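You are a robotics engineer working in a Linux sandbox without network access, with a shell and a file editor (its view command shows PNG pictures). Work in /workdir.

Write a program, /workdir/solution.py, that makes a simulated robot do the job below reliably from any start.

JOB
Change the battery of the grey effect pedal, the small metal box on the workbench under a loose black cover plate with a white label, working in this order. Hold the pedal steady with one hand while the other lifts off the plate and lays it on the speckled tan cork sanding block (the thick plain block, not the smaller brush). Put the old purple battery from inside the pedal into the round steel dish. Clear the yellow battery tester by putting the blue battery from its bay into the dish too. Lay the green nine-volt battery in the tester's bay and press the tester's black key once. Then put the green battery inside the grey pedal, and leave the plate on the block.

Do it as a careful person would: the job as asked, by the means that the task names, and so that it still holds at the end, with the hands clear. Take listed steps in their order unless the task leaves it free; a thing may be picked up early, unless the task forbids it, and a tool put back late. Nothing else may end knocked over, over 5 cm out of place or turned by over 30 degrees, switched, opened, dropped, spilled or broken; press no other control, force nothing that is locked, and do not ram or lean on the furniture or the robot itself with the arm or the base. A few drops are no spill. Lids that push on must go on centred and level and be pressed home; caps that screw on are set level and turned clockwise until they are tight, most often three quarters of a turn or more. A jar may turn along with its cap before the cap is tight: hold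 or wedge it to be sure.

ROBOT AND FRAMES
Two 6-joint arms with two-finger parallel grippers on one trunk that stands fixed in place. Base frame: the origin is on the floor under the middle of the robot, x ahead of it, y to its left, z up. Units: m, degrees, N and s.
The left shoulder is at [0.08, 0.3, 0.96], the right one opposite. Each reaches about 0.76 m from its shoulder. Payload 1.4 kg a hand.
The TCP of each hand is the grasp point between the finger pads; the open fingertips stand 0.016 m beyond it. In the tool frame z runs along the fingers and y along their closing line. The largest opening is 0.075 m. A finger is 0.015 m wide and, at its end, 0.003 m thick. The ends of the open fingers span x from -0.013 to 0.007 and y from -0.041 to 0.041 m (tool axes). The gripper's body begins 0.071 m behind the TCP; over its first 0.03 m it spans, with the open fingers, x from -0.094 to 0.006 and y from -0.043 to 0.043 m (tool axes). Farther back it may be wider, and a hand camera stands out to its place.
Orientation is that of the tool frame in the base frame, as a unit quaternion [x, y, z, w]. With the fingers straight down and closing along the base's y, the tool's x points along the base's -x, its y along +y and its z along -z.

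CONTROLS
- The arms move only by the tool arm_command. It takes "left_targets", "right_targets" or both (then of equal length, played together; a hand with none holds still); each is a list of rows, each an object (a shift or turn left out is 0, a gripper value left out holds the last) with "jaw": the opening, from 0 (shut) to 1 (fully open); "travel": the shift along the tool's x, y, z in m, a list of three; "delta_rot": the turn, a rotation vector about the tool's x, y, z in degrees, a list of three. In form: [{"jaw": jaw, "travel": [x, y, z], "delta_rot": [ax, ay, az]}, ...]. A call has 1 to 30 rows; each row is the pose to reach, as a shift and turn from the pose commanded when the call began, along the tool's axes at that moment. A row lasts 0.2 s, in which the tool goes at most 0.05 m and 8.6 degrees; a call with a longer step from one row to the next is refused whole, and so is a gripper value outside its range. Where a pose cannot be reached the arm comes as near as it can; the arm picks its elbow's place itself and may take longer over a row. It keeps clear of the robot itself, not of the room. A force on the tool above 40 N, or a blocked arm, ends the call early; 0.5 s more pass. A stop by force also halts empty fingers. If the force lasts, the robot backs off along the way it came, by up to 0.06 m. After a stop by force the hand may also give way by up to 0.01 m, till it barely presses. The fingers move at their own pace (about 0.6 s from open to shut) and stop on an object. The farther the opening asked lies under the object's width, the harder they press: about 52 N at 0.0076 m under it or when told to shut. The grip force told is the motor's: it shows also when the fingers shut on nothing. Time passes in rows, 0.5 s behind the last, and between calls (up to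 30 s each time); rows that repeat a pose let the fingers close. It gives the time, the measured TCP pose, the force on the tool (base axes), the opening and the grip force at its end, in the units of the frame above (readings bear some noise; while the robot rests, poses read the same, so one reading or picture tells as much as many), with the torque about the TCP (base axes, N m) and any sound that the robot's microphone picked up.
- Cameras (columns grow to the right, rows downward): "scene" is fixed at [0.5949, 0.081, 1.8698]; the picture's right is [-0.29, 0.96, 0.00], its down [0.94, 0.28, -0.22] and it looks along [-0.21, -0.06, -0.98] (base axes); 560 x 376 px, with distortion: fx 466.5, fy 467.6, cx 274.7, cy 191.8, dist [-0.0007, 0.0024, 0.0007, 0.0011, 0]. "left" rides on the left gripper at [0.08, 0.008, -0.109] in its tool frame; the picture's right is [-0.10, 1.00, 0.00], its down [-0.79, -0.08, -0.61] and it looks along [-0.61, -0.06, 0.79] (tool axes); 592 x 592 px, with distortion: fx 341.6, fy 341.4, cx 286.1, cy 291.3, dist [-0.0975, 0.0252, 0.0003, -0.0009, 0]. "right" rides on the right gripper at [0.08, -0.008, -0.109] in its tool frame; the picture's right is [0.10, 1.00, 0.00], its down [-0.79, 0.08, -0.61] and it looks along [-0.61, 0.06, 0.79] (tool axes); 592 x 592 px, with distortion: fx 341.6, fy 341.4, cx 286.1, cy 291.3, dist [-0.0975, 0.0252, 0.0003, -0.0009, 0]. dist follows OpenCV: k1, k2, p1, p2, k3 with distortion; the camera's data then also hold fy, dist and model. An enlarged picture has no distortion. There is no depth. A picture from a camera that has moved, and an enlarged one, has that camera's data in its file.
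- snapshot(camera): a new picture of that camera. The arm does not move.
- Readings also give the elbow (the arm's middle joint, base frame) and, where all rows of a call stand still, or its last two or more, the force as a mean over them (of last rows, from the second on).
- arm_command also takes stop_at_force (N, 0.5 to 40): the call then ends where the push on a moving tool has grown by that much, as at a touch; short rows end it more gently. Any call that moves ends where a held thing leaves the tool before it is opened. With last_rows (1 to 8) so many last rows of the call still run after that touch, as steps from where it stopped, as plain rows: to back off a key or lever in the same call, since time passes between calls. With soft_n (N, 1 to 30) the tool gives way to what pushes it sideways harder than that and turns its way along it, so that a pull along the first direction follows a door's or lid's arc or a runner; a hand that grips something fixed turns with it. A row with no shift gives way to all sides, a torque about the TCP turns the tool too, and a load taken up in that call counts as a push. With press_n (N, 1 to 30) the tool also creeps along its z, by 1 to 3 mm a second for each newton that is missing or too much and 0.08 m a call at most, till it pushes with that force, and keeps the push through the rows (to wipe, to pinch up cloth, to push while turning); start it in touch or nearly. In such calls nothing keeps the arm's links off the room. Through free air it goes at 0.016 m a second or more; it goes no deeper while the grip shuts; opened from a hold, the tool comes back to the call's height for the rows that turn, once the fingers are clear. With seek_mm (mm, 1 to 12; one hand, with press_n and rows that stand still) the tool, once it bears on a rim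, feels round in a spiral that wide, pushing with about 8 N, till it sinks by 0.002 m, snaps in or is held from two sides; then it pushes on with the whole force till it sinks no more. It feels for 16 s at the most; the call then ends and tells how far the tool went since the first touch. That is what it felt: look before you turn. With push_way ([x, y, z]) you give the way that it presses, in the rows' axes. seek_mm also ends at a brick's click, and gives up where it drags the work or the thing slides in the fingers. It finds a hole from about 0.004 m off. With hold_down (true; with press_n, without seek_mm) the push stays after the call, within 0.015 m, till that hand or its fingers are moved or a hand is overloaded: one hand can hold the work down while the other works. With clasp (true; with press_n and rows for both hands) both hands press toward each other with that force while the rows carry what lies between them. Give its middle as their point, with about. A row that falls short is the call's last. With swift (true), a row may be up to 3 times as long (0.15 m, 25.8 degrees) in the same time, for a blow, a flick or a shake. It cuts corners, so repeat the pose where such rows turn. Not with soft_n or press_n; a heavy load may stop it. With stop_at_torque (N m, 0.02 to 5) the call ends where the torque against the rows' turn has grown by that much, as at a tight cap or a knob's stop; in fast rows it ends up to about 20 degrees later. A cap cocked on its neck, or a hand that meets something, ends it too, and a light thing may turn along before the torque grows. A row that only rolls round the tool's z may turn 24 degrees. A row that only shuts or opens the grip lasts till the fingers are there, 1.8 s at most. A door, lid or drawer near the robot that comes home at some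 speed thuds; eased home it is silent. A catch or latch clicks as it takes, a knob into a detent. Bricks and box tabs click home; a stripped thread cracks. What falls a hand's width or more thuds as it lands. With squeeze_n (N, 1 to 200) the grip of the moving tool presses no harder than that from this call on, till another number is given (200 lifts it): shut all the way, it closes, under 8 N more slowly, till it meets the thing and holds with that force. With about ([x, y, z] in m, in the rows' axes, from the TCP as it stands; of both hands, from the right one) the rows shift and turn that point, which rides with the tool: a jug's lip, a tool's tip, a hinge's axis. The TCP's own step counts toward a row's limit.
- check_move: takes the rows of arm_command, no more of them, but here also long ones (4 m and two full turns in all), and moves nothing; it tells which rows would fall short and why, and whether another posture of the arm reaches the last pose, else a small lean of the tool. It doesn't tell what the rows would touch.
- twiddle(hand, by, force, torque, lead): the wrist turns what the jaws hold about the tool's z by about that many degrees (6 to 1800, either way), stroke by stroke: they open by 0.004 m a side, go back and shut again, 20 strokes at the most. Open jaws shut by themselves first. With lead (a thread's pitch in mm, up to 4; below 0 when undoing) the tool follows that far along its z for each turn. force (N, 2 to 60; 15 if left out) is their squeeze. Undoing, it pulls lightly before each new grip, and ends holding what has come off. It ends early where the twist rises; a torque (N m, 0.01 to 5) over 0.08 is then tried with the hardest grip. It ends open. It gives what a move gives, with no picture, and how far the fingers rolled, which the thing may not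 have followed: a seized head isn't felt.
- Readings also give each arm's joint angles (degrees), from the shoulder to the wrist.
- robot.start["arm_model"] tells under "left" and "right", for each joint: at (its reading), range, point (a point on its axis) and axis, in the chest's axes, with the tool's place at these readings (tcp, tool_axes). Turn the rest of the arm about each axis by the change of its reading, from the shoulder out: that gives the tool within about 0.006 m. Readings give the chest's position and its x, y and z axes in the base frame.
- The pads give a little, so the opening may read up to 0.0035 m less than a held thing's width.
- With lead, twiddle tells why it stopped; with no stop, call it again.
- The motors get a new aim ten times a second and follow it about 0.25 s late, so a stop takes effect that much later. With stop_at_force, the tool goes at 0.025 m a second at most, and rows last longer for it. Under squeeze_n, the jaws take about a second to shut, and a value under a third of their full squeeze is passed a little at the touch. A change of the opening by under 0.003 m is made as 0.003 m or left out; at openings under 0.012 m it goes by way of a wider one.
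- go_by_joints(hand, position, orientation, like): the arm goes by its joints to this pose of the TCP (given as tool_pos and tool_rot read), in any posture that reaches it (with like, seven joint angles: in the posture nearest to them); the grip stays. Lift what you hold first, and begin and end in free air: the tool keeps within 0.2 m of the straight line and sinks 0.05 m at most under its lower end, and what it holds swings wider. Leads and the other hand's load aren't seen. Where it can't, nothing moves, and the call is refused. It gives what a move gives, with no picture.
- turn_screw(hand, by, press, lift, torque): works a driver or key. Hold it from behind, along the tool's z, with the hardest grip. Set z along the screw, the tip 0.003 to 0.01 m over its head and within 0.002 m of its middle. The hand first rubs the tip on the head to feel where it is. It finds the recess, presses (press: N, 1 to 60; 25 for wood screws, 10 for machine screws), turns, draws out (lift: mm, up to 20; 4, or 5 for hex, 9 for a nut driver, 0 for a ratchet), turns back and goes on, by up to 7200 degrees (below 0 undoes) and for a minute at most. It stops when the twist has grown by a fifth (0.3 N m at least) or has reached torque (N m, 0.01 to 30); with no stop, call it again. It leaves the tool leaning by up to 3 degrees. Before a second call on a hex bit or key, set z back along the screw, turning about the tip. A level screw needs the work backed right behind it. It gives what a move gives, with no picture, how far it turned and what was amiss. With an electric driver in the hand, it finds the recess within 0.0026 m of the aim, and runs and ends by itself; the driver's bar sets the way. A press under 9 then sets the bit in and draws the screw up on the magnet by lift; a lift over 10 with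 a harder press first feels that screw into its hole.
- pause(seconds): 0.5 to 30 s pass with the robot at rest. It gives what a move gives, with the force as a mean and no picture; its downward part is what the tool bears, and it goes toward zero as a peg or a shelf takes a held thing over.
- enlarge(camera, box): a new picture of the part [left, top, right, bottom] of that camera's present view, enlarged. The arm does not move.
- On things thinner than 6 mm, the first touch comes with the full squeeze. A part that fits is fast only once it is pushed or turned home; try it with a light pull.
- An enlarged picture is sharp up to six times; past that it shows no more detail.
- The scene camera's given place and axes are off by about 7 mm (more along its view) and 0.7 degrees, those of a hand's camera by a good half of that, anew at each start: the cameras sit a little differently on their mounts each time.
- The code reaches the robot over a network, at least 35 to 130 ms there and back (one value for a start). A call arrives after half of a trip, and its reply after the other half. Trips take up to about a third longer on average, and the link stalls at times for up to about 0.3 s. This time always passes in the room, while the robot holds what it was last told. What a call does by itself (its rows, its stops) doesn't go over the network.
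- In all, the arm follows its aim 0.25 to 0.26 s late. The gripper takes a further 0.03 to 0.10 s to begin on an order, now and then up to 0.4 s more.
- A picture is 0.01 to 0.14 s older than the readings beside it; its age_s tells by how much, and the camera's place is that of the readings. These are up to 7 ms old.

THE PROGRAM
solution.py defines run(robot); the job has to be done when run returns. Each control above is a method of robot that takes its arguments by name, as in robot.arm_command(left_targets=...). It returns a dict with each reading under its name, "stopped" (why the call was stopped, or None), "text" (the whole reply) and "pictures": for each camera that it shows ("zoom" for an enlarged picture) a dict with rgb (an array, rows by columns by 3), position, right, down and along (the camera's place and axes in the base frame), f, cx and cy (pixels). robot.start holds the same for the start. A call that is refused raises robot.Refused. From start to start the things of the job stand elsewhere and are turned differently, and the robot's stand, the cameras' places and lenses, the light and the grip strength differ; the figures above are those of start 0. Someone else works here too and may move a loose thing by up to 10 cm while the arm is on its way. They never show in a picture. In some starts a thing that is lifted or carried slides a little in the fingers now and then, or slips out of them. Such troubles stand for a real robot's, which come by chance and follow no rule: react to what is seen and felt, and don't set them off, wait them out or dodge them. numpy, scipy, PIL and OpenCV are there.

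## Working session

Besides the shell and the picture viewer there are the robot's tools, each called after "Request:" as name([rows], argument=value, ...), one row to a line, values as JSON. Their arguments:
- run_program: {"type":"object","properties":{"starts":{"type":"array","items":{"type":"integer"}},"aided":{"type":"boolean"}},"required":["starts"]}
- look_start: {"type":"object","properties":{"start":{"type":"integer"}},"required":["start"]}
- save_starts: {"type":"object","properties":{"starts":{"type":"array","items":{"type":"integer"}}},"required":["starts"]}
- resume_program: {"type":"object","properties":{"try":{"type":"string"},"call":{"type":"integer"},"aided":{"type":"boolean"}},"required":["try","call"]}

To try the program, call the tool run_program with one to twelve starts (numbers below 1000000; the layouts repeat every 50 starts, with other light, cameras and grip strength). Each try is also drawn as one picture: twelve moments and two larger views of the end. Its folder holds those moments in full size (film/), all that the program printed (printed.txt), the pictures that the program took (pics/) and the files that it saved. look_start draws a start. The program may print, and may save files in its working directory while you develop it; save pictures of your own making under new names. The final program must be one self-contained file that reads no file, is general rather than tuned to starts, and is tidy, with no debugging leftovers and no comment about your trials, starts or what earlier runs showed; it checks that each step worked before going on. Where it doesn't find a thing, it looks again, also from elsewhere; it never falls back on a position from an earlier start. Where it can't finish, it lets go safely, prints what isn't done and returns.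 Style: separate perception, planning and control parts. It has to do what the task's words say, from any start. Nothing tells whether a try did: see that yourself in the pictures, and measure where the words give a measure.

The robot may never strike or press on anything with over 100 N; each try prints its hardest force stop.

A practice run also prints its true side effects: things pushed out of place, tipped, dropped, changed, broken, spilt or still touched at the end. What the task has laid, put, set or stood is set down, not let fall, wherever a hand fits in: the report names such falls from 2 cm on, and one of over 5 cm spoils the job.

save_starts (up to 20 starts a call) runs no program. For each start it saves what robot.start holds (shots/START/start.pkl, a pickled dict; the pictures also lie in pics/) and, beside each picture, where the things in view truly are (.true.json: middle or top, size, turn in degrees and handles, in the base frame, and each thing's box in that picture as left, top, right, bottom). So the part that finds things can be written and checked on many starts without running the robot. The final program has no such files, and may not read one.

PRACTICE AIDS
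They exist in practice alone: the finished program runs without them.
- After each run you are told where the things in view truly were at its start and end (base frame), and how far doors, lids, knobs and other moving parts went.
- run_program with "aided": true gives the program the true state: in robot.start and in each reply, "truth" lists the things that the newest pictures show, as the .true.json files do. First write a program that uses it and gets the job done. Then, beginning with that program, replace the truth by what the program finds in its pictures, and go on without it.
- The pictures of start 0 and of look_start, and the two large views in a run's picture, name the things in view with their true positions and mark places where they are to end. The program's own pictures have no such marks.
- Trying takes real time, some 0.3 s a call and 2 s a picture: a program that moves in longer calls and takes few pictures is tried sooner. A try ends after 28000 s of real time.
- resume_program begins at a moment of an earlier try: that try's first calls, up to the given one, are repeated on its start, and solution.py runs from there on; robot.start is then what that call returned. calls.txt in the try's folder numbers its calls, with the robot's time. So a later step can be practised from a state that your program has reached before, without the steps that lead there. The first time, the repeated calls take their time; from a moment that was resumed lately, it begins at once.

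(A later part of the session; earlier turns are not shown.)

```bash
cd /workdir; cat src/10_geometry.py src/20_shapes.py
```

```text
import collections
import functools
import heapq
import itertools
import math

import cv2
import numpy as np
from scipy.spatial.distance import cdist
from scipy.spatial.transform import Rotation

# ======================================================================================
# Geometry
# ======================================================================================

MM = 0.001
BENCH = 0.88
OPENING = 0.075
X, Y, Z = np.eye(3)
FINGERS_DOWN = np.diag([-1.0, 1.0, -1.0])


def turn(axis, degrees):
    return Rotation.from_rotvec(np.asarray(axis, float) * math.radians(degrees)).as_matrix()


def rotvec(matrix):
    return Rotation.from_matrix(matrix).as_rotvec()


def unit(v):
    return v / np.maximum(np.linalg.norm(v, axis=-1, keepdims=True), 1e-12)


def ramp(values, low, high):
    return np.clip((values - low) / (high - low), 0, 1)


def wrap(degrees, period=360.0):
    return (degrees + period / 2) % period - period / 2


def lean(yaw, pitch, roll=0.0):
    """Tool axes: fingers down, rolled sideways, swung ahead by pitch, all turned by yaw."""
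    return turn(Z, yaw) @ turn(Y, -pitch) @ turn(X, roll) @ FINGERS_DOWN


class Pose:
    """A rigid placement, or an array of them; `a @ b` chains two and `a(points)` maps points."""

    def __init__(self, p=(0.0, 0.0, 0.0), R=np.eye(3)):
        self.p, self.R = np.array(p, float), np.array(R, float)

    @staticmethod
    def stack(poses):
        return Pose(np.reshape([pose.p for pose in poses], (-1, 3)),
                    np.reshape([pose.R for pose in poses], (-1, 3, 3)))

    def __getitem__(self, index):
        return Pose(self.p[index], self.R[index])

    def __matmul__(self, other):
        return Pose(self.p + (self.R @ other.p[..., None])[..., 0], self.R @ other.R)

    def __call__(self, points):
        return np.asarray(points, float) @ self.R.T + self.p

    def inverse(self):
        return Pose(-self.R.T @ self.p, self.R.T)

    def local(self, points):
        return (np.asarray(points, float) - self.p) @ self.R

    def shifted(self, by):
        return Pose(self.p + by, self.R)

    def raised(self, by):
        return self.shifted(Z * by)

    def nudged(self, twist):
        """Shifted by twist[:3] and turned about its own origin by twist[3:] (base axes)."""
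        return Pose(self.p + twist[:3], Rotation.from_rotvec(twist[3:]).as_matrix() @ self.R)

    def twist_to(self, other):
        return np.r_[other.p - self.p, rotvec(other.R @ self.R.T)]

    def toward(self, other, share):
        return self.nudged(self.twist_to(other) * share)

    def gap(self, other):
        """Distance and angle (degrees) to another pose."""
        twist = self.twist_to(other)
        return np.linalg.norm(twist[:3]), math.degrees(np.linalg.norm(twist[3:]))

    @property
    def yaw(self):
        return math.degrees(math.atan2(self.R[1, 0], self.R[0, 0]))


def spread(shift, degrees, lift=None, tilt=None):
    """Covariance of a twist; height and tilt may have spreads of their own."""
    lift, tilt = shift if lift is None else lift, degrees if tilt is None else tilt
    return np.diag(np.r_[shift, shift, lift, np.radians([tilt, tilt, degrees])] ** 2 + 1e-14)


# ======================================================================================
# Shapes of the things and of the hand (mm, about each thing's middle)
# ======================================================================================

def _chroma(weights):
    return lambda rgb: 3 * (rgb @ np.float32(weights)) / (rgb.sum(-1) + 45)


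def _light(rgb):
    return rgb.mean(-1) / (0.35 * rgb.mean() + 35)


def _cork(rgb):
    """Brightness with the dark specks of cork filled in."""
    return cv2.morphologyEx(_light(rgb), cv2.MORPH_CLOSE,
                            cv2.getStructuringElement(cv2.MORPH_ELLIPSE, (7, 7)))


def _speckle(rgb):
    """Where a tan surface is rough in all directions, as cork is and wood grain is not."""
    shade, bends = np.log(rgb[..., 2] + 20), []
    for step in ((2, 0), (0, 2), (1, 1), (1, -1)):
        beside = np.roll(shade, step, (0, 1)) + np.roll(shade, np.negative(step), (0, 1))
        bends.append(cv2.GaussianBlur(np.abs(2 * shade - beside), (0, 0), 1.5))
    rough, tan = np.min(bends, 0), ramp(CHANNELS["warm"](rgb), 0.3, 0.6)
    usual = np.median(rough[tan >= min(0.5, tan.max())])
    mask = cv2.morphologyEx(np.float32(ramp(rough / (usual + 1e-6), 1.7, 3.0) * tan),
                            cv2.MORPH_CLOSE, np.ones((7, 7)))
    mask = cv2.erode(cv2.medianBlur(mask, 5), np.ones((3, 3)))
    return cv2.GaussianBlur(mask, (0, 0), 0.8) + 0.5 * _cork(rgb)


# Picture channels, each scaled so that a clear edge is a step of about 1.
CHANNELS = {
    "light": _light,
    "cork": _cork,
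    "speckle": _speckle,
    "backdrop": lambda rgb: (2 * rgb[..., 0] - rgb[..., 2]) / (0.7 * rgb.mean() + 70),
    "warm": _chroma([2.0, 0.0, -2.0]),
    "yellow": _chroma([0.0, 2.0, -2.0]),
    "green": _chroma([-1.0, 1.3, -0.3]),
    "blue": _chroma([-0.7, -0.3, 1.0]),
    "purple": _chroma([0.4, -1.8, 1.4]),
}
CHANNEL_NAMES = list(CHANNELS)

# The bench's wood (red, green, blue), and each battery's range of hue and least saturation.
WOOD = np.array([1.25, 1.0, 0.71])
TINTS = {"green": (128, 190, 0.10), "blue": (205, 237, 0.22), "purple": (243, 320, 0.15)}


def tint(rgb, colour):
    """How much each pixel has of a battery's colour, from 0 to 1."""
    hue, saturation, value = np.moveaxis(cv2.cvtColor(rgb, cv2.COLOR_RGB2HSV), -1, 0)
    low, high, least = TINTS[colour]
    return (ramp(saturation * value / (value + 12), 0.6 * least, 1.4 * least)
            * ramp(hue, low - 5, low + 5) * ramp(hue, high + 5, high - 5))


# The floor of the tester's bay, the top of its key, and the floor of the pedal's compartment.
BAY, KEY, COMPARTMENT = np.array([(-26, -18, 1), (35, -18.2, 18), (29, 0, -8)]) * MM


def within(xs, ys):
    return lambda x, y: (x >= xs[0]) & (x <= xs[1]) & (y >= ys[0]) & (y <= ys[1])


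def around(half_x, half_y):
    return within((-half_x, half_x), (-half_y, half_y))


def disc(radius):
    return lambda x, y: np.hypot(x, y) <= radius


class Shape:
    """What a thing looks like (edges, patches on its top) and the room that it takes (boxes)."""

    STEP = 3.0

    def __init__(self, period=180, colour=None):
        """`period`: the turn (degrees) after which the top view is about the same again."""
        self.period, self.colour = period, colour
        self.twins = [Pose()] + [Pose(X * -3 * MM * bool(colour), turn(Z, 180))] * (period == 180)
        self.rows, self.patches, self.boxes = [], [], []
        self.side_rows = self.middles = self.halves = self.extent = self.foot = self.balls = None

    def edge(self, a, b, face, side, channel, sign, radius=None):
        a, b = np.array(a, float), np.array(b, float)
        count = max(1, round(np.linalg.norm(b - a) / self.STEP))
        for share in (np.arange(count) + 0.5) / count:
            self.rows.append(np.r_[(a + (b - a) * share) * MM, unit(b - a), face, side,
                                   -1.0 if radius is None else radius * MM,
                                   CHANNEL_NAMES.index(channel), sign])
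        return self

    def line(self, a, b, z, channel, sign):
        """A level line; the channel changes by `sign` from its left to its right."""
        side = unit(np.array([b[1] - a[1], a[0] - b[0], 0.0]))
        return self.edge((*a, z), (*b, z), Z, side, channel, sign)

    def rectangle(self, xs, ys, z, channel, sign, corner=1.0):
        """A level rectangle; the channel changes by `sign` from inside to outside."""
        corners = np.array([(xs[0], ys[0]), (xs[1], ys[0]), (xs[1], ys[1]), (xs[0], ys[1])], float)
        for a, b in zip(corners, np.roll(corners, -1, 0)):
            self.line(a + unit(b - a) * corner, b - unit(b - a) * corner, z, channel, sign)
        return self

    def circle(self, x, y, z, radius, channel, sign):
        count = int(np.clip(2 * np.pi * radius / self.STEP, 10, 90))
        angles = np.linspace(0, 2 * np.pi, count + 1)
        ring = np.c_[x + radius * np.cos(angles), y + radius * np.sin(angles)]
        for a, b in zip(ring, ring[1:]):
            self.line(a, b, z, channel, sign)
        return self

    def outline(self, xs, ys, zs, radius, channel, sign, corner=None):
        """The silhouette of a box with rounded edges (`corner`: radius of the upright ones)."""
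        limits, axes = np.array([xs, ys, zs], float), np.eye(3)
        corner = radius if corner is None else corner
        for k in range(3):
            i, j = (k + 1) % 3, (k + 2) % 3
            r, trim = (corner, radius) if k == 2 else (radius, corner)
            for si, sj in itertools.product((-1, 1), repeat=2):
                a = np.zeros(3)
                a[i], a[j] = limits[i, int(si > 0)] - si * r, limits[j, int(sj > 0)] - sj * r
                self.edge(a + axes[k] * (limits[k, 0] + trim), a + axes[k] * (limits[k, 1] - trim),
                           axes[i] * si, axes[j] * sj, channel, sign, r)
        return self

    def patch(self, look, weight, area, hole=None):
        """Part of the top view that has (weight > 0) or lacks a look; areas test x, y."""
        self.patches.append((look, weight, area, hole or (lambda x, y: x != x)))
        return self

    def box(self, xs, ys, zs):
        self.boxes.append(np.array([xs, ys, zs], float).T * MM)
        return self

    def done(self):
        self.rows = np.array(self.rows)
        boxes = np.array(self.boxes).reshape(-1, 2, 3)
        self.middles, self.halves = boxes.mean(1), (boxes[:, 1] - boxes[:, 0]) / 2
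        self.extent, self.foot = np.abs(boxes).max((0, 1), initial=0), -boxes[..., 2].min(initial=0)
        grid = np.array(list(itertools.product(np.linspace(-1, 1, 9), np.linspace(-1, 1, 5), (-1, 1))))
        self.balls = np.c_[grid * self.extent, np.zeros(len(grid))]
        return self

    def distance(self, points):
        """Signed distance of points (in the thing's frame) from its solid parts."""
        over = np.abs(points[:, None] - self.middles) - self.halves
        return (np.linalg.norm(np.maximum(over, 0), axis=2) + np.minimum(over.max(2), 0)).min(1)

    def blocks(self, eye, points, swell):
        """Which of the sight lines from eye to points pass through the solid parts, swollen."""
        ray = (points - eye)[:, None]
        ray = np.where(np.abs(ray) < 1e-9, 1e-9, ray)
        core = np.maximum(self.halves + swell, 0.2 * MM)
        a, b = (self.middles - core - eye) / ray, (self.middles + core - eye) / ray
        enter, leave = np.minimum(a, b).max(2), np.maximum(a, b).min(2)
        return ((enter < leave) & (enter > 0) & (enter < 1)).any(1)


class DishShape(Shape):
    RIM, FLOOR, TOP, BOTTOM, WALL = 75.0, 62.0, 21.0, -7.5, 5.0

    def distance(self, points):
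        flat, half = np.c_[np.hypot(points[:, 0], points[:, 1]), points[:, 2]] / MM, self.WALL / 2
        section = np.array([(0, self.BOTTOM - half), (self.FLOOR + half, self.BOTTOM - half),
                            (self.RIM - half, self.TOP - half)])
        nearest = []
        for a, way in zip(section, np.diff(section, axis=0)):
            share = np.clip((flat - a) @ way / (way @ way), 0, 1)
            nearest.append(np.linalg.norm(flat - a - share[:, None] * way, axis=1))
        return (np.min(nearest, 0) - half) * MM

    def blocks(self, eye, points, swell):
        heights = np.linspace(self.BOTTOM + 1, self.TOP - 1, 12) * MM
        share = (heights - eye[2]) / np.minimum(points[:, 2:] - eye[2], -1e-6)
        reach = np.linalg.norm(eye[:2] + share[..., None] * (points - eye)[:, None, :2], axis=2)
        inside = reach < np.linspace(self.FLOOR + 1.5, self.RIM - 3, 12) * MM
        return (inside & (share < 1)).any(1) & (~inside & (share < 1)).any(1)


def plate_shape():
    shape = Shape().rectangle((-35, 35), (-15.7, 15.7), 2.8, "light", -1)
    for s in (1, -1):
        shape.line((-50 * s, -34.8 * s), (50 * s, -34.8 * s), 1.8, "light", 1)
        shape.line((58.8 * s, -25.5 * s), (58.8 * s, 25.5 * s), 1.8, "light", 1)
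    for sx, sy in itertools.product((1, -1), repeat=2):
        shape.circle(54.8 * sx, 30.8 * sy, 1.5, 1.6, "light", 1)
    shape.patch("dark", 0.7, around(56, 32), around(38, 19)).patch("dark", -0.5, around(33, 13))
    shape.patch("pale", 0.3, around(33, 13)).patch("dark", -0.3, around(70, 46), around(62, 38))
    return shape.box((-60, 60), (-36, 36), (-1.5, 1.5)).done()


def pedal_shape():
    shape = Shape().outline((-61, 61), (-37, 37), (-11, 24), 0.8, "warm", 1, corner=5)
    shape.rectangle((-58, 58), (-34, 34), 24, "light", 1, corner=4)
    for s in (1, -1):
        shape.box(sorted((58 * s, 61 * s)), (-37, 37), (-11, 24))
        shape.box((-61, 61), sorted((34 * s, 37 * s)), (-11, 24))
    shape.patch("wood", -1, around(59, 35)).patch("wood", 1, around(78, 54), around(66, 42))
    shape.box((-32, -16), (-43, -37), (-10, 6))
    return shape.box((-61, 61), (-37, 37), (-11, -8)).box((-55, 55), (-31, 31), (-24, -11)).done()


def tester_shape():
    shape = Shape(360).rectangle((-48.5, 1.5), (8.6, 30.6), 13.6, "light", -1)
    shape.rectangle((-51.8, 4.8), (6.1, 33), 13.4, "yellow", 1, corner=2)
    shape.circle(35, -18.2, 17, 7.8, "yellow", 1)
    shape.outline((-59.6, 60.1), (-40.3, 39.7), (-11, 13), 2.5, "yellow", -1)
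    # Along the bay and the key the case is lower than its overall box.
    shape.rows = [r for r in shape.rows if r[12] < 0 or r[1] > 0 or r[2] < 0]
    shape.patch("yellow", 1, around(58, 38), within((-56, 6), (-36, 34)))
    shape.patch("yellow", -0.5, within((-50, 3), (7, 32)))
    shape.patch("yellow", -0.7, around(72, 52), around(63, 43))
    shape.box((-60, 60), (-40, 40), (-13, 1)).box((-60, 60), (-1, 40), (1, 13))
    shape.box((1, 60), (-35, -1), (1, 13)).box((27, 43), (-26, -10), (13, 18))
    return shape.box((-60, 18), (-40, -35), (1, 9)).box((-60, -55), (-35, -1), (1, 9)).done()


def block_shape():
    """From above its bright top tells best, from low down its rough silhouette."""
    side = Shape().outline((-55, 55), (-31, 31), (-15, 15), 2.0, "speckle", -1)
    # Smooth sandpaper covers the lower part of the long sides.
    side.rows = [r for r in side.rows if r[2] > 0 or abs(r[4]) > 0.5]
    for s in (1, -1):
        side.edge((-53, 31 * s, 2), (53, 31 * s, 2), s * Y, -Z, "speckle", -1)
    shape = Shape().rectangle((-54.5, 54.5), (-30.5, 30.5), 14, "cork", -1, corner=4)
    shape.side_rows = np.array(side.rows)
    shape.patch("speckled", 1, around(52, 28)).patch("speckled", -1, around(70, 46), around(59, 35))
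    return shape.box((-55, 55), (-31, 31), (-15, 15)).done()


def dish_shape():
    shape = DishShape(1).circle(0, 0, DishShape.TOP, DishShape.RIM + 0.5, "warm", 1)
    shape.patch("pale", 1, disc(72)).patch("pale", -1, disc(92), disc(78))
    return shape.box((-75, 75), (-75, 75), (-21, 21)).done()


def battery_shape(colour):
    """The terminals are at the +x end, the print on the +z face."""
    shape = Shape(colour=colour).outline((-24, 21), (-13, 13), (-8.5, 8.5), 2.0, colour, -1)
    shape.patch(colour, 1.3, within((-23, 20), (-12, 12)))
    shape.patch(colour, -1.3, within((-34, 31), (-23, 23)), within((-26, 23), (-15, 15)))
    return shape.box((-24, 24), (-13, 13), (-8.5, 8.5)).done()


def fingers_shape(opening):
    """The outlines of both fingertips as the hand's camera sees them, in the tool frame."""
    shape = Shape()
    shape.STEP = 1.2
    for s in (1, -1):
        def at(x, y, z):
            return x, s * (opening / MM / 2 + y), z
        for a, b, side in ((at(6.5, 3.2, 13), at(6.5, 6.8, -12), s * Y),
                           (at(6.0, 0.3, 15.8), at(6.0, 2.5, 15.8), Z),
                           (at(5.0, 0, 16), at(-4, 0, 16), -s * Y),
                           (at(-6, 0, 15), at(-28, 0.5, -9), -s * Y)):
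            shape.edge(a, b, X, side, "backdrop", 1)
    return shape.done()
```

```bash
cd /workdir; cat src/30_vision.py
```

```text
# ======================================================================================
# Perception: pictures, and fitting shapes to them
# ======================================================================================

# How well the pose of a thing is known: from afar, from close by, after a touch, after a fall.
ROUGH, FINE = spread(4 * MM, 4, 0, 0), spread(0.8 * MM, 0.8, 0, 0)
TOUCHED, TUMBLED = spread(3 * MM, 4, 0.3 * MM, 0.3), spread(5 * MM, 10, 4 * MM, 14)


class View:
    """One picture with its lens, and the pose at which its camera is believed to be."""

    def __init__(self, picture, gains=1.0):
        self.rgb = np.float32(picture["rgb"] * gains)
        axes = np.array([picture["right"], picture["down"], picture["along"]]).T
        self.pose = Pose(picture["position"], Rotation.from_matrix(axes).as_matrix())
        self.focal = np.array([picture["f"], picture.get("fy", picture["f"])])
        self.centre = np.array([picture["cx"], picture["cy"]])
        self.dist = picture.get("dist", np.zeros(5))
        self.size = np.array(self.rgb.shape[1::-1])
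        self.covered = np.zeros(self.rgb.shape[:2], bool)
        self._cache = {}

    def project(self, points, pose=None):
        local = (pose or self.pose).local(points)
        depth = np.maximum(local[..., 2], 1e-3)
        x, y = np.clip(local[..., 0] / depth, -1e3, 1e3), np.clip(local[..., 1] / depth, -1e3, 1e3)
        k1, k2, p1, p2, k3 = self.dist
        r = np.minimum(x * x + y * y, 2.5)
        gain = 1 + r * (k1 + r * (k2 + r * k3))
        bent = (x * gain + 2 * p1 * x * y + p2 * (r + 2 * x * x),
                y * gain + 2 * p2 * x * y + p1 * (r + 2 * y * y))
        return np.stack(bent, -1) * self.focal + self.centre

    def shows(self, pixels, border=4):
        inside = ((pixels > border) & (pixels < self.size - 1 - border)).all(-1)
        u, v = np.moveaxis(np.clip(pixels, 0, self.size - 1).astype(int), -1, 0)
        return inside & ~self.covered[v, u]

    def cover(self, points, radii):
        """Mark the hull of these balls as hidden."""
        depth = self.pose.local(points)[:, 2]
        ahead = depth > 0.02
        if ahead.any():
            ring = np.exp(1j * np.arange(8) * np.pi / 4).view(float).reshape(-1, 2)
            rims = (self.project(points[ahead])[:, None]
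                    + ring * (radii[ahead] * self.focal[0] / depth[ahead])[:, None, None])
            hull = cv2.convexHull(np.int32(np.clip(rims, -5000, 5000)).reshape(-1, 2))
            cv2.fillConvexPoly(self.covered.view(np.uint8), hull, 1)

    def balance(self):
        """Take the colour cast out of the picture, going by the bench's wood; gives the gains."""
        bench = np.mgrid[0.36:0.7:0.005, -0.4:0.4:0.005, BENCH:1].reshape(3, -1).T
        pixels = self.project(bench)
        u, v = pixels[self.shows(pixels)].astype(int).T
        ratios = self.rgb[v, u] / np.maximum(self.rgb[v, u, 1:2], 1)
        wood = ratios[(ratios[:, 0] - ratios[:, 2] > 0.15) & (self.rgb[v, u, 1] > 50)]
        gains = np.clip(WOOD / np.median(wood, 0), 0.8, 1.2) ** 0.65 if len(wood) > 200 else 1.0
        self.rgb, self._cache = np.float32(self.rgb * gains), {}
        return gains

    def channel(self, name):
        if name not in self._cache:
            self._cache[name] = np.float32(CHANNELS[name](cv2.GaussianBlur(self.rgb, (0, 0), 0.7)))
        return self._cache[name]

    def sample(self, image, pixels):
        pixels = np.float32(np.clip(pixels, -1e4, 1e4))
        return cv2.remap(image, pixels[..., 0], pixels[..., 1], cv2.INTER_LINEAR,
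                         borderMode=cv2.BORDER_REPLICATE)

    def response(self, channel, sector, shrink):
        """How much of an edge faces the way of `sector` (of 16), in a shrunk picture."""
        key = (channel, sector, shrink)
        if key not in self._cache:
            if (channel, shrink) not in self._cache:
                small = cv2.resize(self.channel(channel), None, fx=1 / shrink, fy=1 / shrink,
                                   interpolation=cv2.INTER_AREA)
                self._cache[channel, shrink] = [cv2.Sobel(small, cv2.CV_32F, *d) / 4
                                                for d in ((1, 0), (0, 1))]
            gx, gy = self._cache[channel, shrink]
            c, s = math.cos(sector * np.pi / 8), math.sin(sector * np.pi / 8)
            edge = np.clip((gx * c + gy * s - np.abs(gy * c - gx * s) - 0.04) / 0.45, 0, 1)
            edge = cv2.GaussianBlur(cv2.dilate(edge, np.ones((2, 2)), anchor=(0, 0)), (0, 0), 0.8)
            self._cache[key] = edge
        return self._cache[key]


class Thing:
    """A shape with the pose at which it is believed to be (None while that is unknown).

    `doubt` is that pose's covariance and `trust` the best match that a close picture gave it.
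    A hand also has a `spine`, the middle line of its arm.
    """

    def __init__(self, name, shape, pose=None, spine=None):
        self.name, self.shape, self.pose, self.spine = name, shape, pose, spine
        self.doubt, self.trust, self.held, self.fell = ROUGH, 0.0, False, False

    @property
    def measured(self):
        return self.pose is not None and self.doubt[0, 0] < (2 * MM) ** 2

    @property
    def top(self):
        return self.pose(self.shape.balls[:, :3])[:, 2].max()

    def at(self, pose):
        return Thing(self.name, self.shape, pose)


def in_sight(view, camera, points, owner, others):
    """Which of the points on a thing are in the picture, hidden neither by it nor by others."""
    keep = view.shows(view.project(points, camera)) & (camera.local(points)[:, 2] > 0.03)
    ends = points + unit(camera.p - points) * 2.5 * MM
    for thing in (owner, *others):
        if keep.any():
            keep[keep] = ~thing.shape.blocks(thing.pose.local(camera.p), thing.pose.local(ends[keep]),
                                             -1.2 * MM if thing is owner else 0.5 * MM)
    return keep


class Edges:
    """The edge samples of a thing that a camera should see."""

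    def __init__(self, view, camera, thing, others=()):
        rows, pose = thing.shape.rows, thing.pose
        if thing.shape.side_rows is not None and unit(camera.p - pose.p)[2] < 0.56:
            rows = thing.shape.side_rows
        points = pose(rows[:, 0:3])
        tangent, face, side = (rows[:, k:k + 3] @ pose.R.T for k in (3, 6, 9))
        sight = unit(camera.p - points)
        facing, siding = (face * sight).sum(1), (side * sight).sum(1)
        rounded = rows[:, 12] >= 0
        outward = unit(np.cross(tangent, sight))
        outward *= np.sign((outward * (face + side)).sum(1))[:, None]
        points += outward * np.maximum(rows[:, 12:13], 0)
        side = np.where(rounded[:, None], outward, side)
        keep = np.where(rounded, facing * siding < 0, facing > 0.12)
        self.possible = max(1, keep.sum())
        keep[keep] = in_sight(view, camera, points[keep], thing, others)
        self.points, self.pixels = points[keep], view.project(points[keep], camera)
        self.along = unit(view.project(self.points + tangent[keep] * 1e-4, camera) - self.pixels)
        across = view.project(self.points + side[keep] * 1e-4, camera) - self.pixels
        self.normal = self.along[:, ::-1] * [1, -1]
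        self.normal *= (np.sign((self.normal * across).sum(1)) * rows[keep, 14])[:, None]
        self.channels = rows[keep, 13].astype(int)

    def __len__(self):
        return len(self.points)

    def match(self, view, reach):
        """Offset along each normal to the likeliest edge in the picture, and its strength."""
        steps = np.arange(-math.ceil(reach) - 2.0, math.ceil(reach) + 2.5, 0.5)
        line = self.pixels[:, None] + steps[:, None] * self.normal[:, None]
        profile = np.zeros(line.shape[:2])
        for index in np.unique(self.channels):
            mine, image = self.channels == index, view.channel(CHANNEL_NAMES[index])
            profile[mine] = np.mean([view.sample(image, line[mine] + k * self.along[mine, None])
                                     for k in (-1.5, 0.0, 1.5)], 0)
        rise = profile[:, 4:] - profile[:, :-4]
        left, mid, right, steps = rise[:, :-2], rise[:, 1:-1], rise[:, 2:], steps[3:-3]
        worth = np.sqrt(np.maximum(mid, 0)) * np.exp(-0.5 * (steps / reach) ** 2)
        best = np.argmax(worth * ((mid >= left) & (mid > right)), 1)
        a, b, c = (v[np.arange(len(best)), best] for v in (left, mid, right))
        peak = (b >= a) & (b > c)
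        offset = steps[best] + 0.25 * (c - a) / np.maximum(2 * b - a - c, 1e-6) * peak
        return offset, np.clip((b - 0.04) / 0.16, 0, 1) * peak


class Fit:
    """Joint fit of a camera's pose and of things' poses to the edges in one picture.

    `subjects` pairs each thing with the covariance of its pose; `others` only hide edges.
    """

    def __init__(self, view, camera_spread, subjects, others=(), camera=None):
        self.view, self.others = view, list(others)
        self.priors = [camera or view.pose] + [thing.pose for thing, _ in subjects]
        self.spreads = [camera_spread] + [cov for _, cov in subjects]
        self.things = [thing for thing, _ in subjects]
        self.poses = list(self.priors)
        self.matched, self.seen, self.shown, self.cost = {}, {}, {}, 0.0
        self.information = self._prior()[0]

    @property
    def camera(self):
        return self.poses[0]

    def _index(self, thing):
        return 1 + [subject.name for subject in self.things].index(thing.name)

    def pose_of(self, thing):
        return self.poses[self._index(thing)]

    def covariance(self, thing=None):
        """What doubt is left about a thing's pose, or about the camera's."""
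        k = 0 if thing is None else 6 * self._index(thing)
        return np.linalg.inv(self.information)[k:k + 6, k:k + 6]

    def _placed(self):
        return [thing.at(pose) for thing, pose in zip(self.things, self.poses[1:])]

    def _beside(self, thing):
        return [other for other in self._placed() + self.others if other.name != thing.name]

    def edges(self):
        return [Edges(self.view, self.camera, thing, self._beside(thing)) for thing in self._placed()]

    def colouring(self, thing):
        """The share of a battery's visible faces that have its colour."""
        grid = np.mgrid[-1:1:13j, -1:1:7j, -1:1:5j].reshape(3, -1).T
        normals = np.where(np.abs(grid) == 1, grid, 0)
        pose, face = self.pose_of(thing), np.abs(normals).sum(1) == 1
        points = pose(grid[face] * (thing.shape.extent - X * 1.5 * MM) - X * 1.5 * MM)
        facing = np.maximum((normals[face] @ pose.R.T * unit(self.camera.p - points)).sum(1), 0)
        facing *= in_sight(self.view, self.camera, points, thing.at(pose), self._beside(thing))
        colours = self.view.sample(self.view.rgb, self.view.project(points, self.camera)[None])
        return tint(colours, thing.shape.colour)[0] @ facing / max(facing.sum(), 1.0)

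    def _slopes(self, points, k):
        """Pixel motion of points on thing k for a twist of the camera and of that thing."""
        pixels = self.view.project(points, self.camera)
        shift = np.stack([(self.view.project(points + a * 1e-5, self.camera) - pixels) / 1e-5
                          for a in np.eye(3)], -1)
        slopes = np.zeros((len(points), 2, 6 * len(self.poses)))
        for index, sign in ((0, -1), (k + 1, 1)):
            arm = (points - self.poses[index].p)[:, None]
            slopes[..., 6 * index:6 * index + 6] = sign * np.concatenate(
                [shift, np.cross(arm, shift)], -1)
        return slopes

    def _prior(self):
        weight = np.zeros((6 * len(self.poses),) * 2)
        for k, cov in enumerate(self.spreads):
            weight[6 * k:6 * k + 6, 6 * k:6 * k + 6] = np.linalg.inv(cov)
        return weight, np.concatenate([a.twist_to(b) for a, b in zip(self.priors, self.poses)])

    def _step(self, slopes, offsets, weights):
        weight, drift = self._prior()
        self.information = slopes.T @ (slopes * weights[:, None]) + weight
        step = np.linalg.solve(self.information, slopes.T @ (offsets * weights) - weight @ drift)
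        self.poses = [pose.nudged(twist) for pose, twist in zip(self.poses, step.reshape(-1, 6))]

    def refine(self, reaches=(7, 5, 4, 3, 2, 1.5, 1.5)):
        for reach in reaches:
            parts = []
            for k, edges in enumerate(self.edges()):
                if len(edges):
                    offset, strength = edges.match(self.view, reach)
                    slopes = np.einsum("ni,nij->nj", edges.normal, self._slopes(edges.points, k))
                    parts.append((slopes, offset,
                                  strength / (1 + (2 * offset / reach) ** 2) / (0.6 + 0.4 * reach) ** 2))
            if parts:
                self._step(*map(np.concatenate, zip(*parts)))
        for thing, edges in zip(self.things, self.edges()):
            good = 0.0
            if len(edges):
                offset, strength = edges.match(self.view, 2.0)
                slack = 1.0 + 0.35 * MM * self.view.focal[0] / np.linalg.norm(
                    edges.points - self.camera.p, axis=1)
                good = (strength * np.exp(-0.5 * (offset / slack) ** 2)).sum()
            self.matched[thing.name], self.seen[thing.name] = good, len(edges)
            self.shown[thing.name] = len(edges) / edges.possible
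        weight, drift = self._prior()
        self.cost = drift @ weight @ drift
        return self

    def quality(self, thing):
        """The share of the thing's visible edges that the picture bears out."""
        return self.matched[thing.name] / max(self.seen[thing.name], 12)

    def search(self, draws=24, keep=3):
        """Refine from the best of several starts, each slid over the picture to fit."""
        random = np.random.default_rng(0)
        roots = [np.linalg.cholesky(cov) for cov in self.spreads]
        edges = self.edges()
        if not sum(map(len, edges)):
            return self.refine(())
        slopes = np.concatenate([self._slopes(e.points, k) for k, e in enumerate(edges)]).mean(0)
        wander = slopes @ np.linalg.inv(self._prior()[0]) @ slopes.T
        radius = float(np.clip(3 * math.sqrt(np.linalg.eigvalsh(wander)[-1]), 8, 150))
        extent = np.ptp(np.concatenate([e.pixels for e in edges]), axis=0).max()
        shrink = int(np.clip(extent / 45, 1, 4))
        starts = []
        for draw in range(draws):
            self.poses = [prior.nudged(root @ random.normal(size=6) * (draw > 0))
                          for prior, root in zip(self.priors, roots)]
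            self._slide(edges, None)
            found = self.edges()
            score, shift = self._best_shift(found, radius, shrink)
            if score > 0:
                self._slide(found, shift)
                weight, drift = self._prior()
                starts.append((score - 0.3 * drift @ weight @ drift, draw, self.poses))
        results = []
        for poses in [self.priors] + [s[2] for s in sorted(starts, reverse=True)[:keep]]:
            self.poses = poses
            self.refine((2 * shrink + 2, 1.5 * shrink + 1.5, 4, 3, 2))
            merit = sum(self.matched.values()) - 0.25 * sum(self.seen.values()) - 0.5 * self.cost
            results.append((merit, len(results), self.poses))
        self.poses = max(results)[2]
        return self.refine((3, 2, 1.5, 1.5))

    def _slide(self, edges, shift):
        """Move the poses so that the edges land `shift` pixels on (None: where `edges` were)."""
        slopes, offsets = [], []
        for k, e in enumerate(edges):
            if len(e):
                points = e.points if shift is not None else self.poses[k + 1](
                    self.priors[k + 1].local(e.points))
                slopes.append(self._slopes(points, k))
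                offsets.append(e.pixels - self.view.project(points, self.camera)
                               + (0 if shift is None else shift))
        slopes, offsets = np.concatenate(slopes), np.concatenate(offsets)
        if shift is None:
            slopes, offsets = slopes.mean(0), offsets.mean(0)
            cov = np.linalg.inv(self._prior()[0])
            step = cov @ slopes.T @ np.linalg.solve(slopes @ cov @ slopes.T + np.eye(2), offsets)
            self.poses = [p.nudged(t) for p, t in zip(self.poses, step.reshape(-1, 6))]
        else:
            self._step(slopes.reshape(-1, slopes.shape[-1]), offsets.ravel(),
                       np.full(offsets.size, 0.1))

    def _best_shift(self, edges, radius, shrink):
        r = math.ceil(radius / shrink)
        score = np.zeros((2 * r + 1, 2 * r + 1), np.float32)
        for e in edges:
            sectors = np.round(np.arctan2(e.normal[:, 1], e.normal[:, 0]) * 8 / np.pi).astype(int) % 16
            for (u, v), sector, channel in zip((e.pixels // shrink).astype(int), sectors, e.channels):
                patch = self.view.response(CHANNEL_NAMES[channel], sector, shrink)[
                    max(v - r, 0):v + r + 1, max(u - r, 0):u + r + 1]
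                top, left = max(r - v, 0), max(r - u, 0)
                score[top:top + patch.shape[0], left:left + patch.shape[1]] += patch
        v, u = np.unravel_index(score.argmax(), score.shape)
        return float(score[v, u]), np.array([u - r, v - r], float) * shrink
```

```bash
cd /workdir; cat src/32_search.py src/34_scene.py src/40_arm_model.py
```

```text
# ======================================================================================
# Perception: finding a thing anywhere on the bench
# ======================================================================================

class Overhead:
    """A picture redrawn as a map of a level plane (rows along x, columns along y)."""

    CORNER, CELLS, CELL = np.array([0.20, -0.48]), (260, 480), 2 * MM

    def __init__(self, view, camera, z):
        fine = np.stack(np.indices(2 * np.array(self.CELLS)), -1) * self.CELL / 2 + self.CORNER
        points = np.concatenate([fine - self.CELL / 4, np.full(fine.shape[:2] + (1,), z)], -1)
        pixels = view.project(points, camera)
        sight = unit(points - camera.p)
        self.valid = view.shows(pixels) & (sight @ camera.R[:, 2] > 0.3) & (sight[..., 2] < -0.2)
        self.rgb, self.z = view.sample(view.rgb, pixels), z
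        self._looks = {}

    def _coarse(self, image):
        return cv2.resize(np.float32(image), self.CELLS[::-1], interpolation=cv2.INTER_AREA)

    def look(self, name):
        """How much each cell has of a look, from 0 to 1."""
        if name not in self._looks:
            self._looks[name] = self._coarse(self._look(name) * self.valid)
        return self._looks[name]

    def _look(self, name):
        if name == "valid":
            return self.valid
        rgb = cv2.GaussianBlur(self.rgb, (0, 0), 1.0)
        if name in TINTS:
            return tint(rgb, name)
        warm, yellow, light = CHANNELS["warm"](rgb), CHANNELS["yellow"](rgb), rgb.mean(-1)
        bench = self.valid & (warm > 0.5)
        if not bench.any():
            return np.zeros_like(light)
        wood_warm, wood_yellow, wood_light = (np.median(v[bench]) for v in (warm, yellow, light))
        tan, light = ramp(warm / wood_warm, 0.45, 0.7), light / wood_light
        if name == "yellow":
            return ramp(yellow - wood_yellow, 0.35, 0.7)
        if name == "wood":
            return tan * ramp(yellow - wood_yellow, 0.7, 0.35)
        if name == "dark":
            return ramp(light, 0.9, 0.65) * (1 - tan)
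        if name == "pale":
            return ramp(light, 0.55, 0.85) * (1 - tan)
        blue = cv2.GaussianBlur(self.rgb[..., 1:].mean(-1), (0, 0), 0.8) / wood_light
        bends = [np.abs(cv2.filter2D(blue, -1, np.outer(*k))) for k in itertools.permutations(
            ([0, 0, 0, 1, 0, 0, 0], [-1, 0, 0, 2, 0, 0, -1]))]
        rough = cv2.medianBlur(np.float32(cv2.blur(np.minimum(*bends), (5, 5))), 5)
        return ramp(rough / np.median(rough[bench]), 1.5, 3.5) * tan * ramp(light, 0.6, 0.9)

    def spots(self, shape, count=4):
        """The places where the shape's patches fit best: (score, x, y, yaw), best first."""
        reach = int(np.linalg.norm(shape.extent[:2]) / self.CELL) + 12
        u, v = np.mgrid[-reach:reach + 1, -reach:reach + 1] * self.CELL / MM
        yaws = np.arange(0, shape.period, 15)
        scores = np.zeros((len(yaws), *self.CELLS), np.float32)
        for score, c, s in zip(scores, np.cos(np.radians(yaws)), np.sin(np.radians(yaws))):
            x, y = c * u + s * v, c * v - s * u
            for look, weight, area, hole in shape.patches:
                mask = np.float32(area(x, y) & ~hole(x, y))
                total, seen = (cv2.filter2D(self.look(name), -1, mask / mask.sum(),
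                                            borderType=cv2.BORDER_CONSTANT) for name in (look, "valid"))
                score += weight * total / np.maximum(seen, 0.7 if weight > 0 else 0.2)
        found = []
        for _ in range(count):
            k, i, j = np.unravel_index(scores.argmax(), scores.shape)
            found.append((float(scores[k, i, j]), *(self.CORNER + self.CELL * np.array([i, j])), yaws[k]))
            near = np.hypot(*(np.indices(self.CELLS).T - (i, j)).T) * self.CELL < shape.extent[0]
            scores[(np.abs(wrap(yaws - yaws[k], shape.period)) <= 45)[:, None, None] & near] = -1
        return found


# ======================================================================================
# Perception: keeping track of the things
# ======================================================================================

class Scene:
    """Where the things of the job are believed to be."""

    def __init__(self):
        self.pedal, self.plate = Thing("pedal", pedal_shape()), Thing("plate", plate_shape())
        self.tester, self.block = Thing("tester", tester_shape()), Thing("block", block_shape())
        self.dish = Thing("dish", dish_shape())
        self.purple, self.blue, self.green = self.batteries = [
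            Thing(f"{colour} battery", battery_shape(colour)) for colour in ("purple", "blue", "green")]
        self.things = [self.plate, self.pedal, self.tester, self.block, self.dish, *self.batteries]
        self.opened = False

    def standing(self, *but):
        return [t for t in self.things if t.pose is not None and not t.held and t not in but]

    def exposed(self):
        """The things worth looking for: not those in a hand or under the plate."""
        hidden = self.block if self.opened else self.purple
        return [thing for thing in self.things if not thing.held and thing is not hidden]

    def loose(self, thing):
        """Whether a thing may lie on others, in any attitude."""
        return thing in self.batteries or (thing is self.plate and self.opened)

    def support(self, xy, *but):
        """The height of the uppermost surface at a place."""
        heights = BENCH + np.arange(140) * 0.5 * MM
        column = np.c_[np.tile(xy[:2], (len(heights), 1)), heights]
        solid = [heights[t.shape.distance(t.pose.local(column)) < 0.2 * MM] for t in self.standing(*but)]
        return np.concatenate([[BENCH], *solid]).max()

    def skyline(self, xy, radius, *but):
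        """The top of the tallest thing within a radius of a place."""
        tops = [BENCH]
        for thing in self.standing(*but):
            beside = np.abs(thing.pose.local([*xy[:2], thing.pose.p[2]])) - thing.shape.extent
            if np.linalg.norm(np.maximum(beside, 0)) < radius:
                tops.append(thing.top)
        return max(tops)

    def floors(self, thing, pose):
        """Heights on which a thing may lie level: under its middle, and under all of it."""
        spots = [pose.p, *pose(np.array(list(itertools.product((-0.8, 0.8), repeat=3))) * thing.shape.extent)]
        heights = [self.support(spot, thing) for spot in spots]
        return sorted({heights[0], max(heights)})

    def settled(self, thing):
        """The level pose on a surface that is nearest to where the thing is believed to be."""
        axes, half = upright(thing)
        frame = thing.pose @ axes
        z = min(self.floors(thing, thing.pose) + half[2], key=lambda z: abs(z - frame.p[2]))
        return Pose((*frame.p[:2], z), turn(Z, frame.yaw)) @ axes.inverse()

    @staticmethod
    def borne_out(fit, thing):
        if fit.seen[thing.name] < 14:
            return False
        if thing.shape.colour is None:
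            return fit.quality(thing) >= 0.52
        return fit.quality(thing) >= 0.6 and fit.colouring(thing) > 0.3

    def track(self, view, camera_spread, screens=(), close=True):
        """Match a picture with the beliefs; gives the fit, the things in it, and those missing.

        Only a close picture moves a belief. `screens` are further things that hide others.
        """
        others = self.standing() + list(screens)
        subjects = [t for t in self.standing() if len(Edges(view, view.pose, t, others)) >= 14
                    and not (close and np.linalg.norm(t.pose.p - view.pose.p) > 0.42)]
        fit, missing = None, []
        while subjects:
            last, fit = fit, Fit(view, camera_spread,
                                 [(t, t.doubt if close else t.doubt + ROUGH) for t in subjects],
                                 [t for t in others if t not in subjects])
            if last is None:
                fit.search()
            else:
                fit.poses = [last.camera] + [last.pose_of(thing) for thing in subjects]
                fit.refine((3, 2, 1.5, 1.5))
            found = [thing for thing in subjects if self.borne_out(fit, thing)]
            missing += [t for t in subjects if t not in found and fit.quality(t) < 0.35
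                        and fit.seen[t.name] >= 20 and fit.shown[t.name] > 0.4]
            if found == subjects:
                level = np.diag([0, 0, 1, 1, 1, 0])
                for thing in found * close:
                    thing.pose, thing.trust = fit.pose_of(thing), max(thing.trust, fit.quality(thing))
                    thing.doubt = FINE + level @ fit.covariance(thing) @ level
                return fit, found, missing
            subjects = found
        return None, [], missing

    def find(self, thing, view, camera, screens=(), least=0.0):
        """Look all over a picture for a match of at least this quality; tells if there is one."""
        others, best = self.standing(thing) + list(screens), (0, None)
        for pose, doubt in self._guesses(thing, view, camera):
            fit = Fit(view, spread(0, 0), [(thing.at(pose), doubt)], others, camera)
            fit.search(draws=16 if doubt is TUMBLED else 8, keep=2)
            quality, shown = fit.quality(thing), fit.shown[thing.name]
            merit = (quality * min(1, 0.7 + shown / 2) - 0.004 * fit.cost
                     - 0.12 * (doubt is TUMBLED) - 0.05 * (abs(pose.R[2, 2]) < 0.7))
            if merit > best[0] and shown > 0.3 and quality >= least and self.borne_out(fit, thing):
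                best = merit, fit
                if merit > 0.87:
                    break
        if best[1] is None:
            return False
        self._adopt(thing, best[1].pose_of(thing), best[1].covariance(thing))
        return True

    def _adopt(self, thing, pose, doubt):
        """Believe a pose, the way round that is likeliest, and level if it is nearly so."""
        twins = [pose @ twin for twin in thing.shape.twins]
        if thing.pose is not None:
            twins.sort(key=lambda twin: twin.gap(thing.pose)[1])
        elif thing is self.pedal and self.plate.pose is not None:
            twins.sort(key=lambda twin: twin.local(self.plate.pose.p)[0])
        thing.pose, thing.doubt, thing.trust = twins[0], ROUGH + doubt, 0.0
        if self.loose(thing) and np.less(thing.pose.gap(self.settled(thing)), (6 * MM, 6)).all():
            thing.pose, thing.doubt = self.settled(thing), ROUGH

    def _guesses(self, thing, view, camera):
        """Poses that the thing may have in a picture, each with its spread."""
        shape, level, loose = thing.shape, spread(4 * MM, 6, 0, 0), self.loose(thing)
        yield from ((pose, level) for pose in self._first_guesses(thing))
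        if thing.pose is not None:
            yield thing.pose, thing.doubt + level
        floor = BENCH + (0.01 if loose else 2 * self.pedal.shape.foot * (thing is self.plate))
        top = floor + shape.foot + shape.extent[2]
        spots = [spot for spot in Overhead(view, camera, top).spots(shape) if spot[0] > 0.25]
        if not loose:
            yield from ((Pose((x, y, floor + shape.foot), turn(Z, yaw)), level) for _, x, y, yaw in spots)
            return
        sides = [np.eye(3), turn(X, 90), turn(Y, 90), turn(Y, -90)] if shape.colour else [np.eye(3)]
        for side, (_, x, y, yaw) in itertools.product(sides, spots[:3]):
            R, height = turn(Z, yaw) @ side, np.abs(side[2]) @ shape.extent
            sight = np.array([x, y, top]) - camera.p

            def over(level_of_floor):
                return Pose(camera.p + sight * (level_of_floor + height - camera.p[2]) / sight[2], R)
            floors = {floor for z in (BENCH, 0.895, 0.91, 0.925) for floor in self.floors(thing, over(z))}
            for floor in sorted(floors):
                if any(abs(floor - z) < MM for z in self.floors(thing, over(floor))):
                    yield over(floor), level
            if abs(side[2, 0]) < 0.5:
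                yield over(np.mean(list(floors)) + 3 * MM), TUMBLED

    def _first_guesses(self, thing):
        """Where the task's words put a thing: under the plate, in the pedal or in the bay."""
        if thing is self.pedal and self.plate.pose is not None:
            under = Pose([*self.plate.pose.p[:2], BENCH + thing.shape.foot], turn(Z, self.plate.pose.yaw))
            return [under @ Pose(X * x * MM) for x in (24, -24, 12, -12, 0)]
        if thing is self.purple and self.pedal.pose is not None:
            return [self.pedal.pose @ Pose(COMPARTMENT + Z * thing.shape.foot, turn(Z, -90))]
        if thing is self.blue and self.tester.pose is not None:
            return [self.tester.pose @ Pose(BAY + Z * thing.shape.foot)]
        return []

    @staticmethod
    def read_print(battery, view, camera):
        """Turn the belief about a battery end for end if the print on its face says so."""
        word = np.array([(x, y, 8.5) for x in (-16, -14, -12, -10, 9, 11, 13) for y in (3, 4.5, 6)]) * MM
        pose = battery.pose @ Pose(R=turn(X, 180 * (battery.pose.R[2, 2] < -0.5)))
        poses = [pose @ twin for twin in battery.shape.twins]
        pixels = np.array([view.project(pose(word), camera) for pose in poses])
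        shown = view.shows(pixels).all(0)
        if shown.sum() >= 8 and pose.R[:, 2] @ unit(camera.p - pose.p) > 0.3:
            here, there = view.sample(view.rgb.min(-1), pixels[:, shown]).mean(1)
            battery.pose = poses[int(there > 1.1 * here)]

    @staticmethod
    def bare_places(view, camera):
        """Places on the bare bench, each with its distance from anything else in the picture."""
        chart = Overhead(view, camera, BENCH)
        valid, wood = chart.look("valid") > 0.5, chart.look("wood")
        bare = cv2.medianBlur(np.uint8((wood > 0.5) | ~valid), 5)
        room = cv2.distanceTransform(bare, cv2.DIST_L2, 5) * chart.CELL * valid
        # The bench begins at the row from which on most of what is in view is wood.
        share = wood[:, 40:-40].sum(1) / np.maximum(valid[:, 40:-40].sum(1), 1)
        edge = np.argmax(np.cumsum(0.4 - share[:140]))
        room = np.minimum(room, 0.7 * chart.CELL * (np.arange(len(room)) - edge)[:, None])
        return [(chart.CORNER + chart.CELL * np.array([i, j]), room[i, j])
                for i in range(40, 200, 8) for j in range(110, 370, 8) if room[i, j] > 0.028]


class Calibration:
    """Where a tool truly is: offsets of the joints and a twist, learned from its camera."""

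    def __init__(self, model):
        self.model, self.state, self.last = model, np.zeros(12), None
        self.cov = np.zeros((12, 12))
        self.cov[:6, :6] = np.diag(np.square([0.3, 0.7, 0.9, 1.3, 1.3, 2.0]))
        self.cov[6:, 6:] = spread(11 * MM, 1.0, 6 * MM)

    def pose(self, q):
        return self.model.forward(q + self.state[:6])[0].nudged(self.state[6:])

    def solve(self, poses):
        """Joint readings at which the tool truly has these poses, and their margins."""
        back = Rotation.from_rotvec(-self.state[9:]).as_matrix()
        q, margin = self.model.inverse(poses.p.reshape(-1, 3) - self.state[6:9],
                                       back @ poses.R.reshape(-1, 3, 3))
        shape = poses.p.shape[:-1]
        return (q - self.state[:6]).reshape(*shape, 6), margin.reshape(shape)

    def _slopes(self, q, point):
        tool, slopes = self.model.slopes(q + self.state[:6])
        slopes = np.hstack([slopes, np.eye(6)])
        slopes[:3] += np.cross(slopes[3:].T, point - self.pose(q).p).T
        return slopes

    def expect(self, q, camera):
        """The spread of the camera's pose; it has grown with the way since the last picture."""
        way = 1.0 if self.last is None else min(1.0, np.linalg.norm(q - self.last) / 30)
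        self.cov[6:, 6:] += spread((0.6 + 1.0 * way) * MM, 0.08 + 0.3 * way)
        self.last, slopes = q, self._slopes(q, camera.p)
        return slopes @ self.cov @ slopes.T

    def learn(self, q, fit):
        slopes = self._slopes(q, fit.priors[0].p)
        before, after = slopes @ self.cov @ slopes.T, fit.covariance()
        gain = self.cov @ slopes.T @ np.linalg.inv(before)
        self.state = self.state + gain @ fit.priors[0].twist_to(fit.camera)
        self.cov = self.cov - gain @ (before - after) @ gain.T


# ======================================================================================
# Planning: the arm's geometry
# ======================================================================================

class Kinematics:
    """A turret, three pitch joints in one plane, a wrist that swings out of it, and a roll."""

    def __init__(self, model, chest):
        self.joints = [k for k, axis in enumerate(model["axis"]) if np.linalg.norm(axis) > 0.5]
        self.at = np.array(model["at"])[self.joints]
        self.limits = np.array(model["range"])[self.joints]
        self.points = chest(np.array(model["point"])[self.joints])
        self.axes = unit(np.array(model["axis"])[self.joints] @ chest.R.T)
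        self.tool = chest @ Pose(model["tcp"],
                                 Rotation.from_matrix(np.array(model["tool_axes"]).T).as_matrix())
        wrist = self.points[5] + self.axes[5] * (self.axes[5] @ (self.points[4] - self.points[5]))
        self.wrist_in_tool = self.tool.local(wrist)
        outward = np.cross(self.axes[1], Z)
        shoulder, elbow, knuckle, centre = (
            complex((p - self.points[0]) @ outward, p[2]) for p in (*self.points[1:4], wrist))
        self.shoulder, self.links = shoulder, np.array([elbow - shoulder, knuckle - elbow])
        self.last_link = centre - knuckle
        self.signs = np.array([np.sign(self.axes[0, 2]), 1, 1, 1,
                               np.sign(np.cross(self.axes[4], self.tool.R[:, 2]) @ self.axes[1]),
                               np.sign(self.axes[5] @ self.tool.R[:, 2])])
        self.pitch_at = np.angle(complex(self.tool.R[:, 2] @ outward, self.tool.R[2, 2]))
        self.zero = self._angles(self.tool.p[None], self.tool.R[None])[0][0]

    def forward(self, q):
        """The tool's pose, and a point on each joint's axis with that axis."""
        moved, points, axes = Pose(), [], []
        for point, axis, angle in zip(self.points, self.axes, q - self.at):
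            points.append(moved(point))
            axes.append(moved.R @ axis)
            R = turn(axis, angle)
            moved = moved @ Pose(point - R @ point, R)
        return moved @ self.tool, np.array(points), np.array(axes)

    def slopes(self, q):
        """The tool's pose, and its twist for a degree of each joint."""
        tool, points, axes = self.forward(q)
        return tool, np.radians(np.vstack([np.cross(axes, tool.p - points).T, axes.T]))

    def spine(self, q):
        """Points along the middle of the arm from the elbow to the wrist, and of the hand."""
        tool, points, _ = self.forward(q)
        wrist = tool(self.wrist_in_tool)
        return (np.vstack([np.linspace(points[2], points[3], 12), np.linspace(points[3], wrist, 4)]),
                np.linspace(wrist, tool([-0.015, 0, -0.06]), 6))

    def jostling(self, q, obstacles):
        """The cost of coming near the other arm, which the robot would not allow."""
        others = [thing.spine for thing in obstacles if thing.spine]
        if not others:
            return 0.0
        arm, hand = self.spine(q)
        gap = min(min(cdist(np.vstack([arm, hand]), a).min(), cdist(arm, h).min()) for a, h in others)
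        return (max(0.0, 0.17 - gap) / 0.015) ** 2 if gap > 0.138 else np.inf

    def _angles(self, p, R):
        wrist = p + R @ self.wrist_in_tool
        flat = (wrist - self.points[0]) * [1, 1, 0]
        outward = unit(flat)
        normal, along = np.cross(Z, outward), R[:, :, 2]
        pitch = np.arctan2(along[:, 2], (along * outward).sum(1))
        span = (np.linalg.norm(flat, axis=1) + 1j * wrist[:, 2] - self.shoulder
                - self.last_link * np.exp(1j * (pitch - self.pitch_at)))
        a, b = np.abs(self.links)
        cosine = (np.abs(span) ** 2 + a * a - b * b) / (2 * a * np.abs(span))
        upper = a * np.exp(1j * (np.angle(span) + np.arccos(np.clip(cosine, -1, 1))))
        first, second = -np.angle(upper), -np.angle(span - upper)
        hinge = np.cross(along, normal)
        angles = np.stack([np.arctan2(outward[:, 1], outward[:, 0]), first, second - first,
                           -pitch - second, np.arcsin((along * normal).sum(1)),
                           np.arctan2((hinge * R[:, :, 1]).sum(1), -(hinge * R[:, :, 0]).sum(1))], 1)
        return np.degrees(angles), np.abs(cosine) - 1

    def inverse(self, p, R):
        """Joint angles for arrays of poses, and how many degrees each keeps from its limits."""
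        angles, excess = self._angles(p, R)
        middle = self.limits.mean(1)
        q = middle + wrap(self.at + self.signs * (angles - self.zero) - middle)
        margin = np.minimum(q - self.limits[:, 0], self.limits[:, 1] - q).min(1)
        return q, np.minimum(margin, -excess * 600)


def finger_section(z):
    """Back edge (x) and thickness of a finger at z along the tool, in mm."""
    return (np.interp(z, [-55, -48, -32, 16], [-94, -72, -49, -5]),
            np.interp(z, [-62, -14, 16], [23, 7, 3]))


@functools.lru_cache(64)
def hand_balls(opening, side):
    """Balls (x, y, z, radius) that cover a hand, in its tool frame; the fingers are points."""
    half, balls = opening / MM / 2, []
    for z in (*np.arange(16, -21, -3), -26, -33, -40, -48, -55, -62, -71):
        back, thick = finger_section(z)
        for x, y, s in itertools.product(np.linspace(6.5, back, 3 if z > -10 else 5),
                                         (0, thick), (1, -1)):
            balls.append((x, s * (half + y), z, 0))
    balls += [(x, y, -84, 16) for x in np.linspace(-80, -8, 5) for y in np.linspace(-34, 34, 4)]
    balls += [(-44, 0, z, 36) for z in (-115, -145, -175, -205)]
    balls += [(x, 0, -124, 12) for x in (0, 20, 40, 60)] + [(88, 8 * side, -122, 22)]
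    return np.array(balls) * MM


def clearance(balls, pose, things, cap=0.03, floor=True):
    """The least gap between balls carried at `pose` and the things or the bench."""
    points, radii = pose(balls[:, :3]), balls[:, 3]
    gap = min(cap, (points[:, 2] - radii).min() - BENCH) if floor else cap
    for thing in things:
        local = thing.pose.local(points)
        near = (np.abs(local) < thing.shape.extent + (radii + gap)[:, None]).all(1) if gap > 0 else []
        if np.any(near):
            gap = min(gap, (thing.shape.distance(local[near]) - radii[near]).min())
    return gap


def hand_shape(opening, side):
    """A hand as boxes, for the other hand to keep away from."""
    half, shape = opening / MM / 2, Shape()
    for low, high in ((-4, 16), (-18, -4), (-32, -18), (-46, -32), (-72, -46)):
        back, thick = finger_section(low)
        shape.box((back, 6.5), (-half - thick, half + thick), (low, high))
    shape.box((-96, 8), (-50, 50), (-100, -70))
    shape.box((-85, -5), (-40, 40), (-260, -100)).box((-5, 70), (-10, 10), (-136, -112))
    return shape.box((68, 108), (8 * side - 20, 8 * side + 20), (-142, -102)).done()
```

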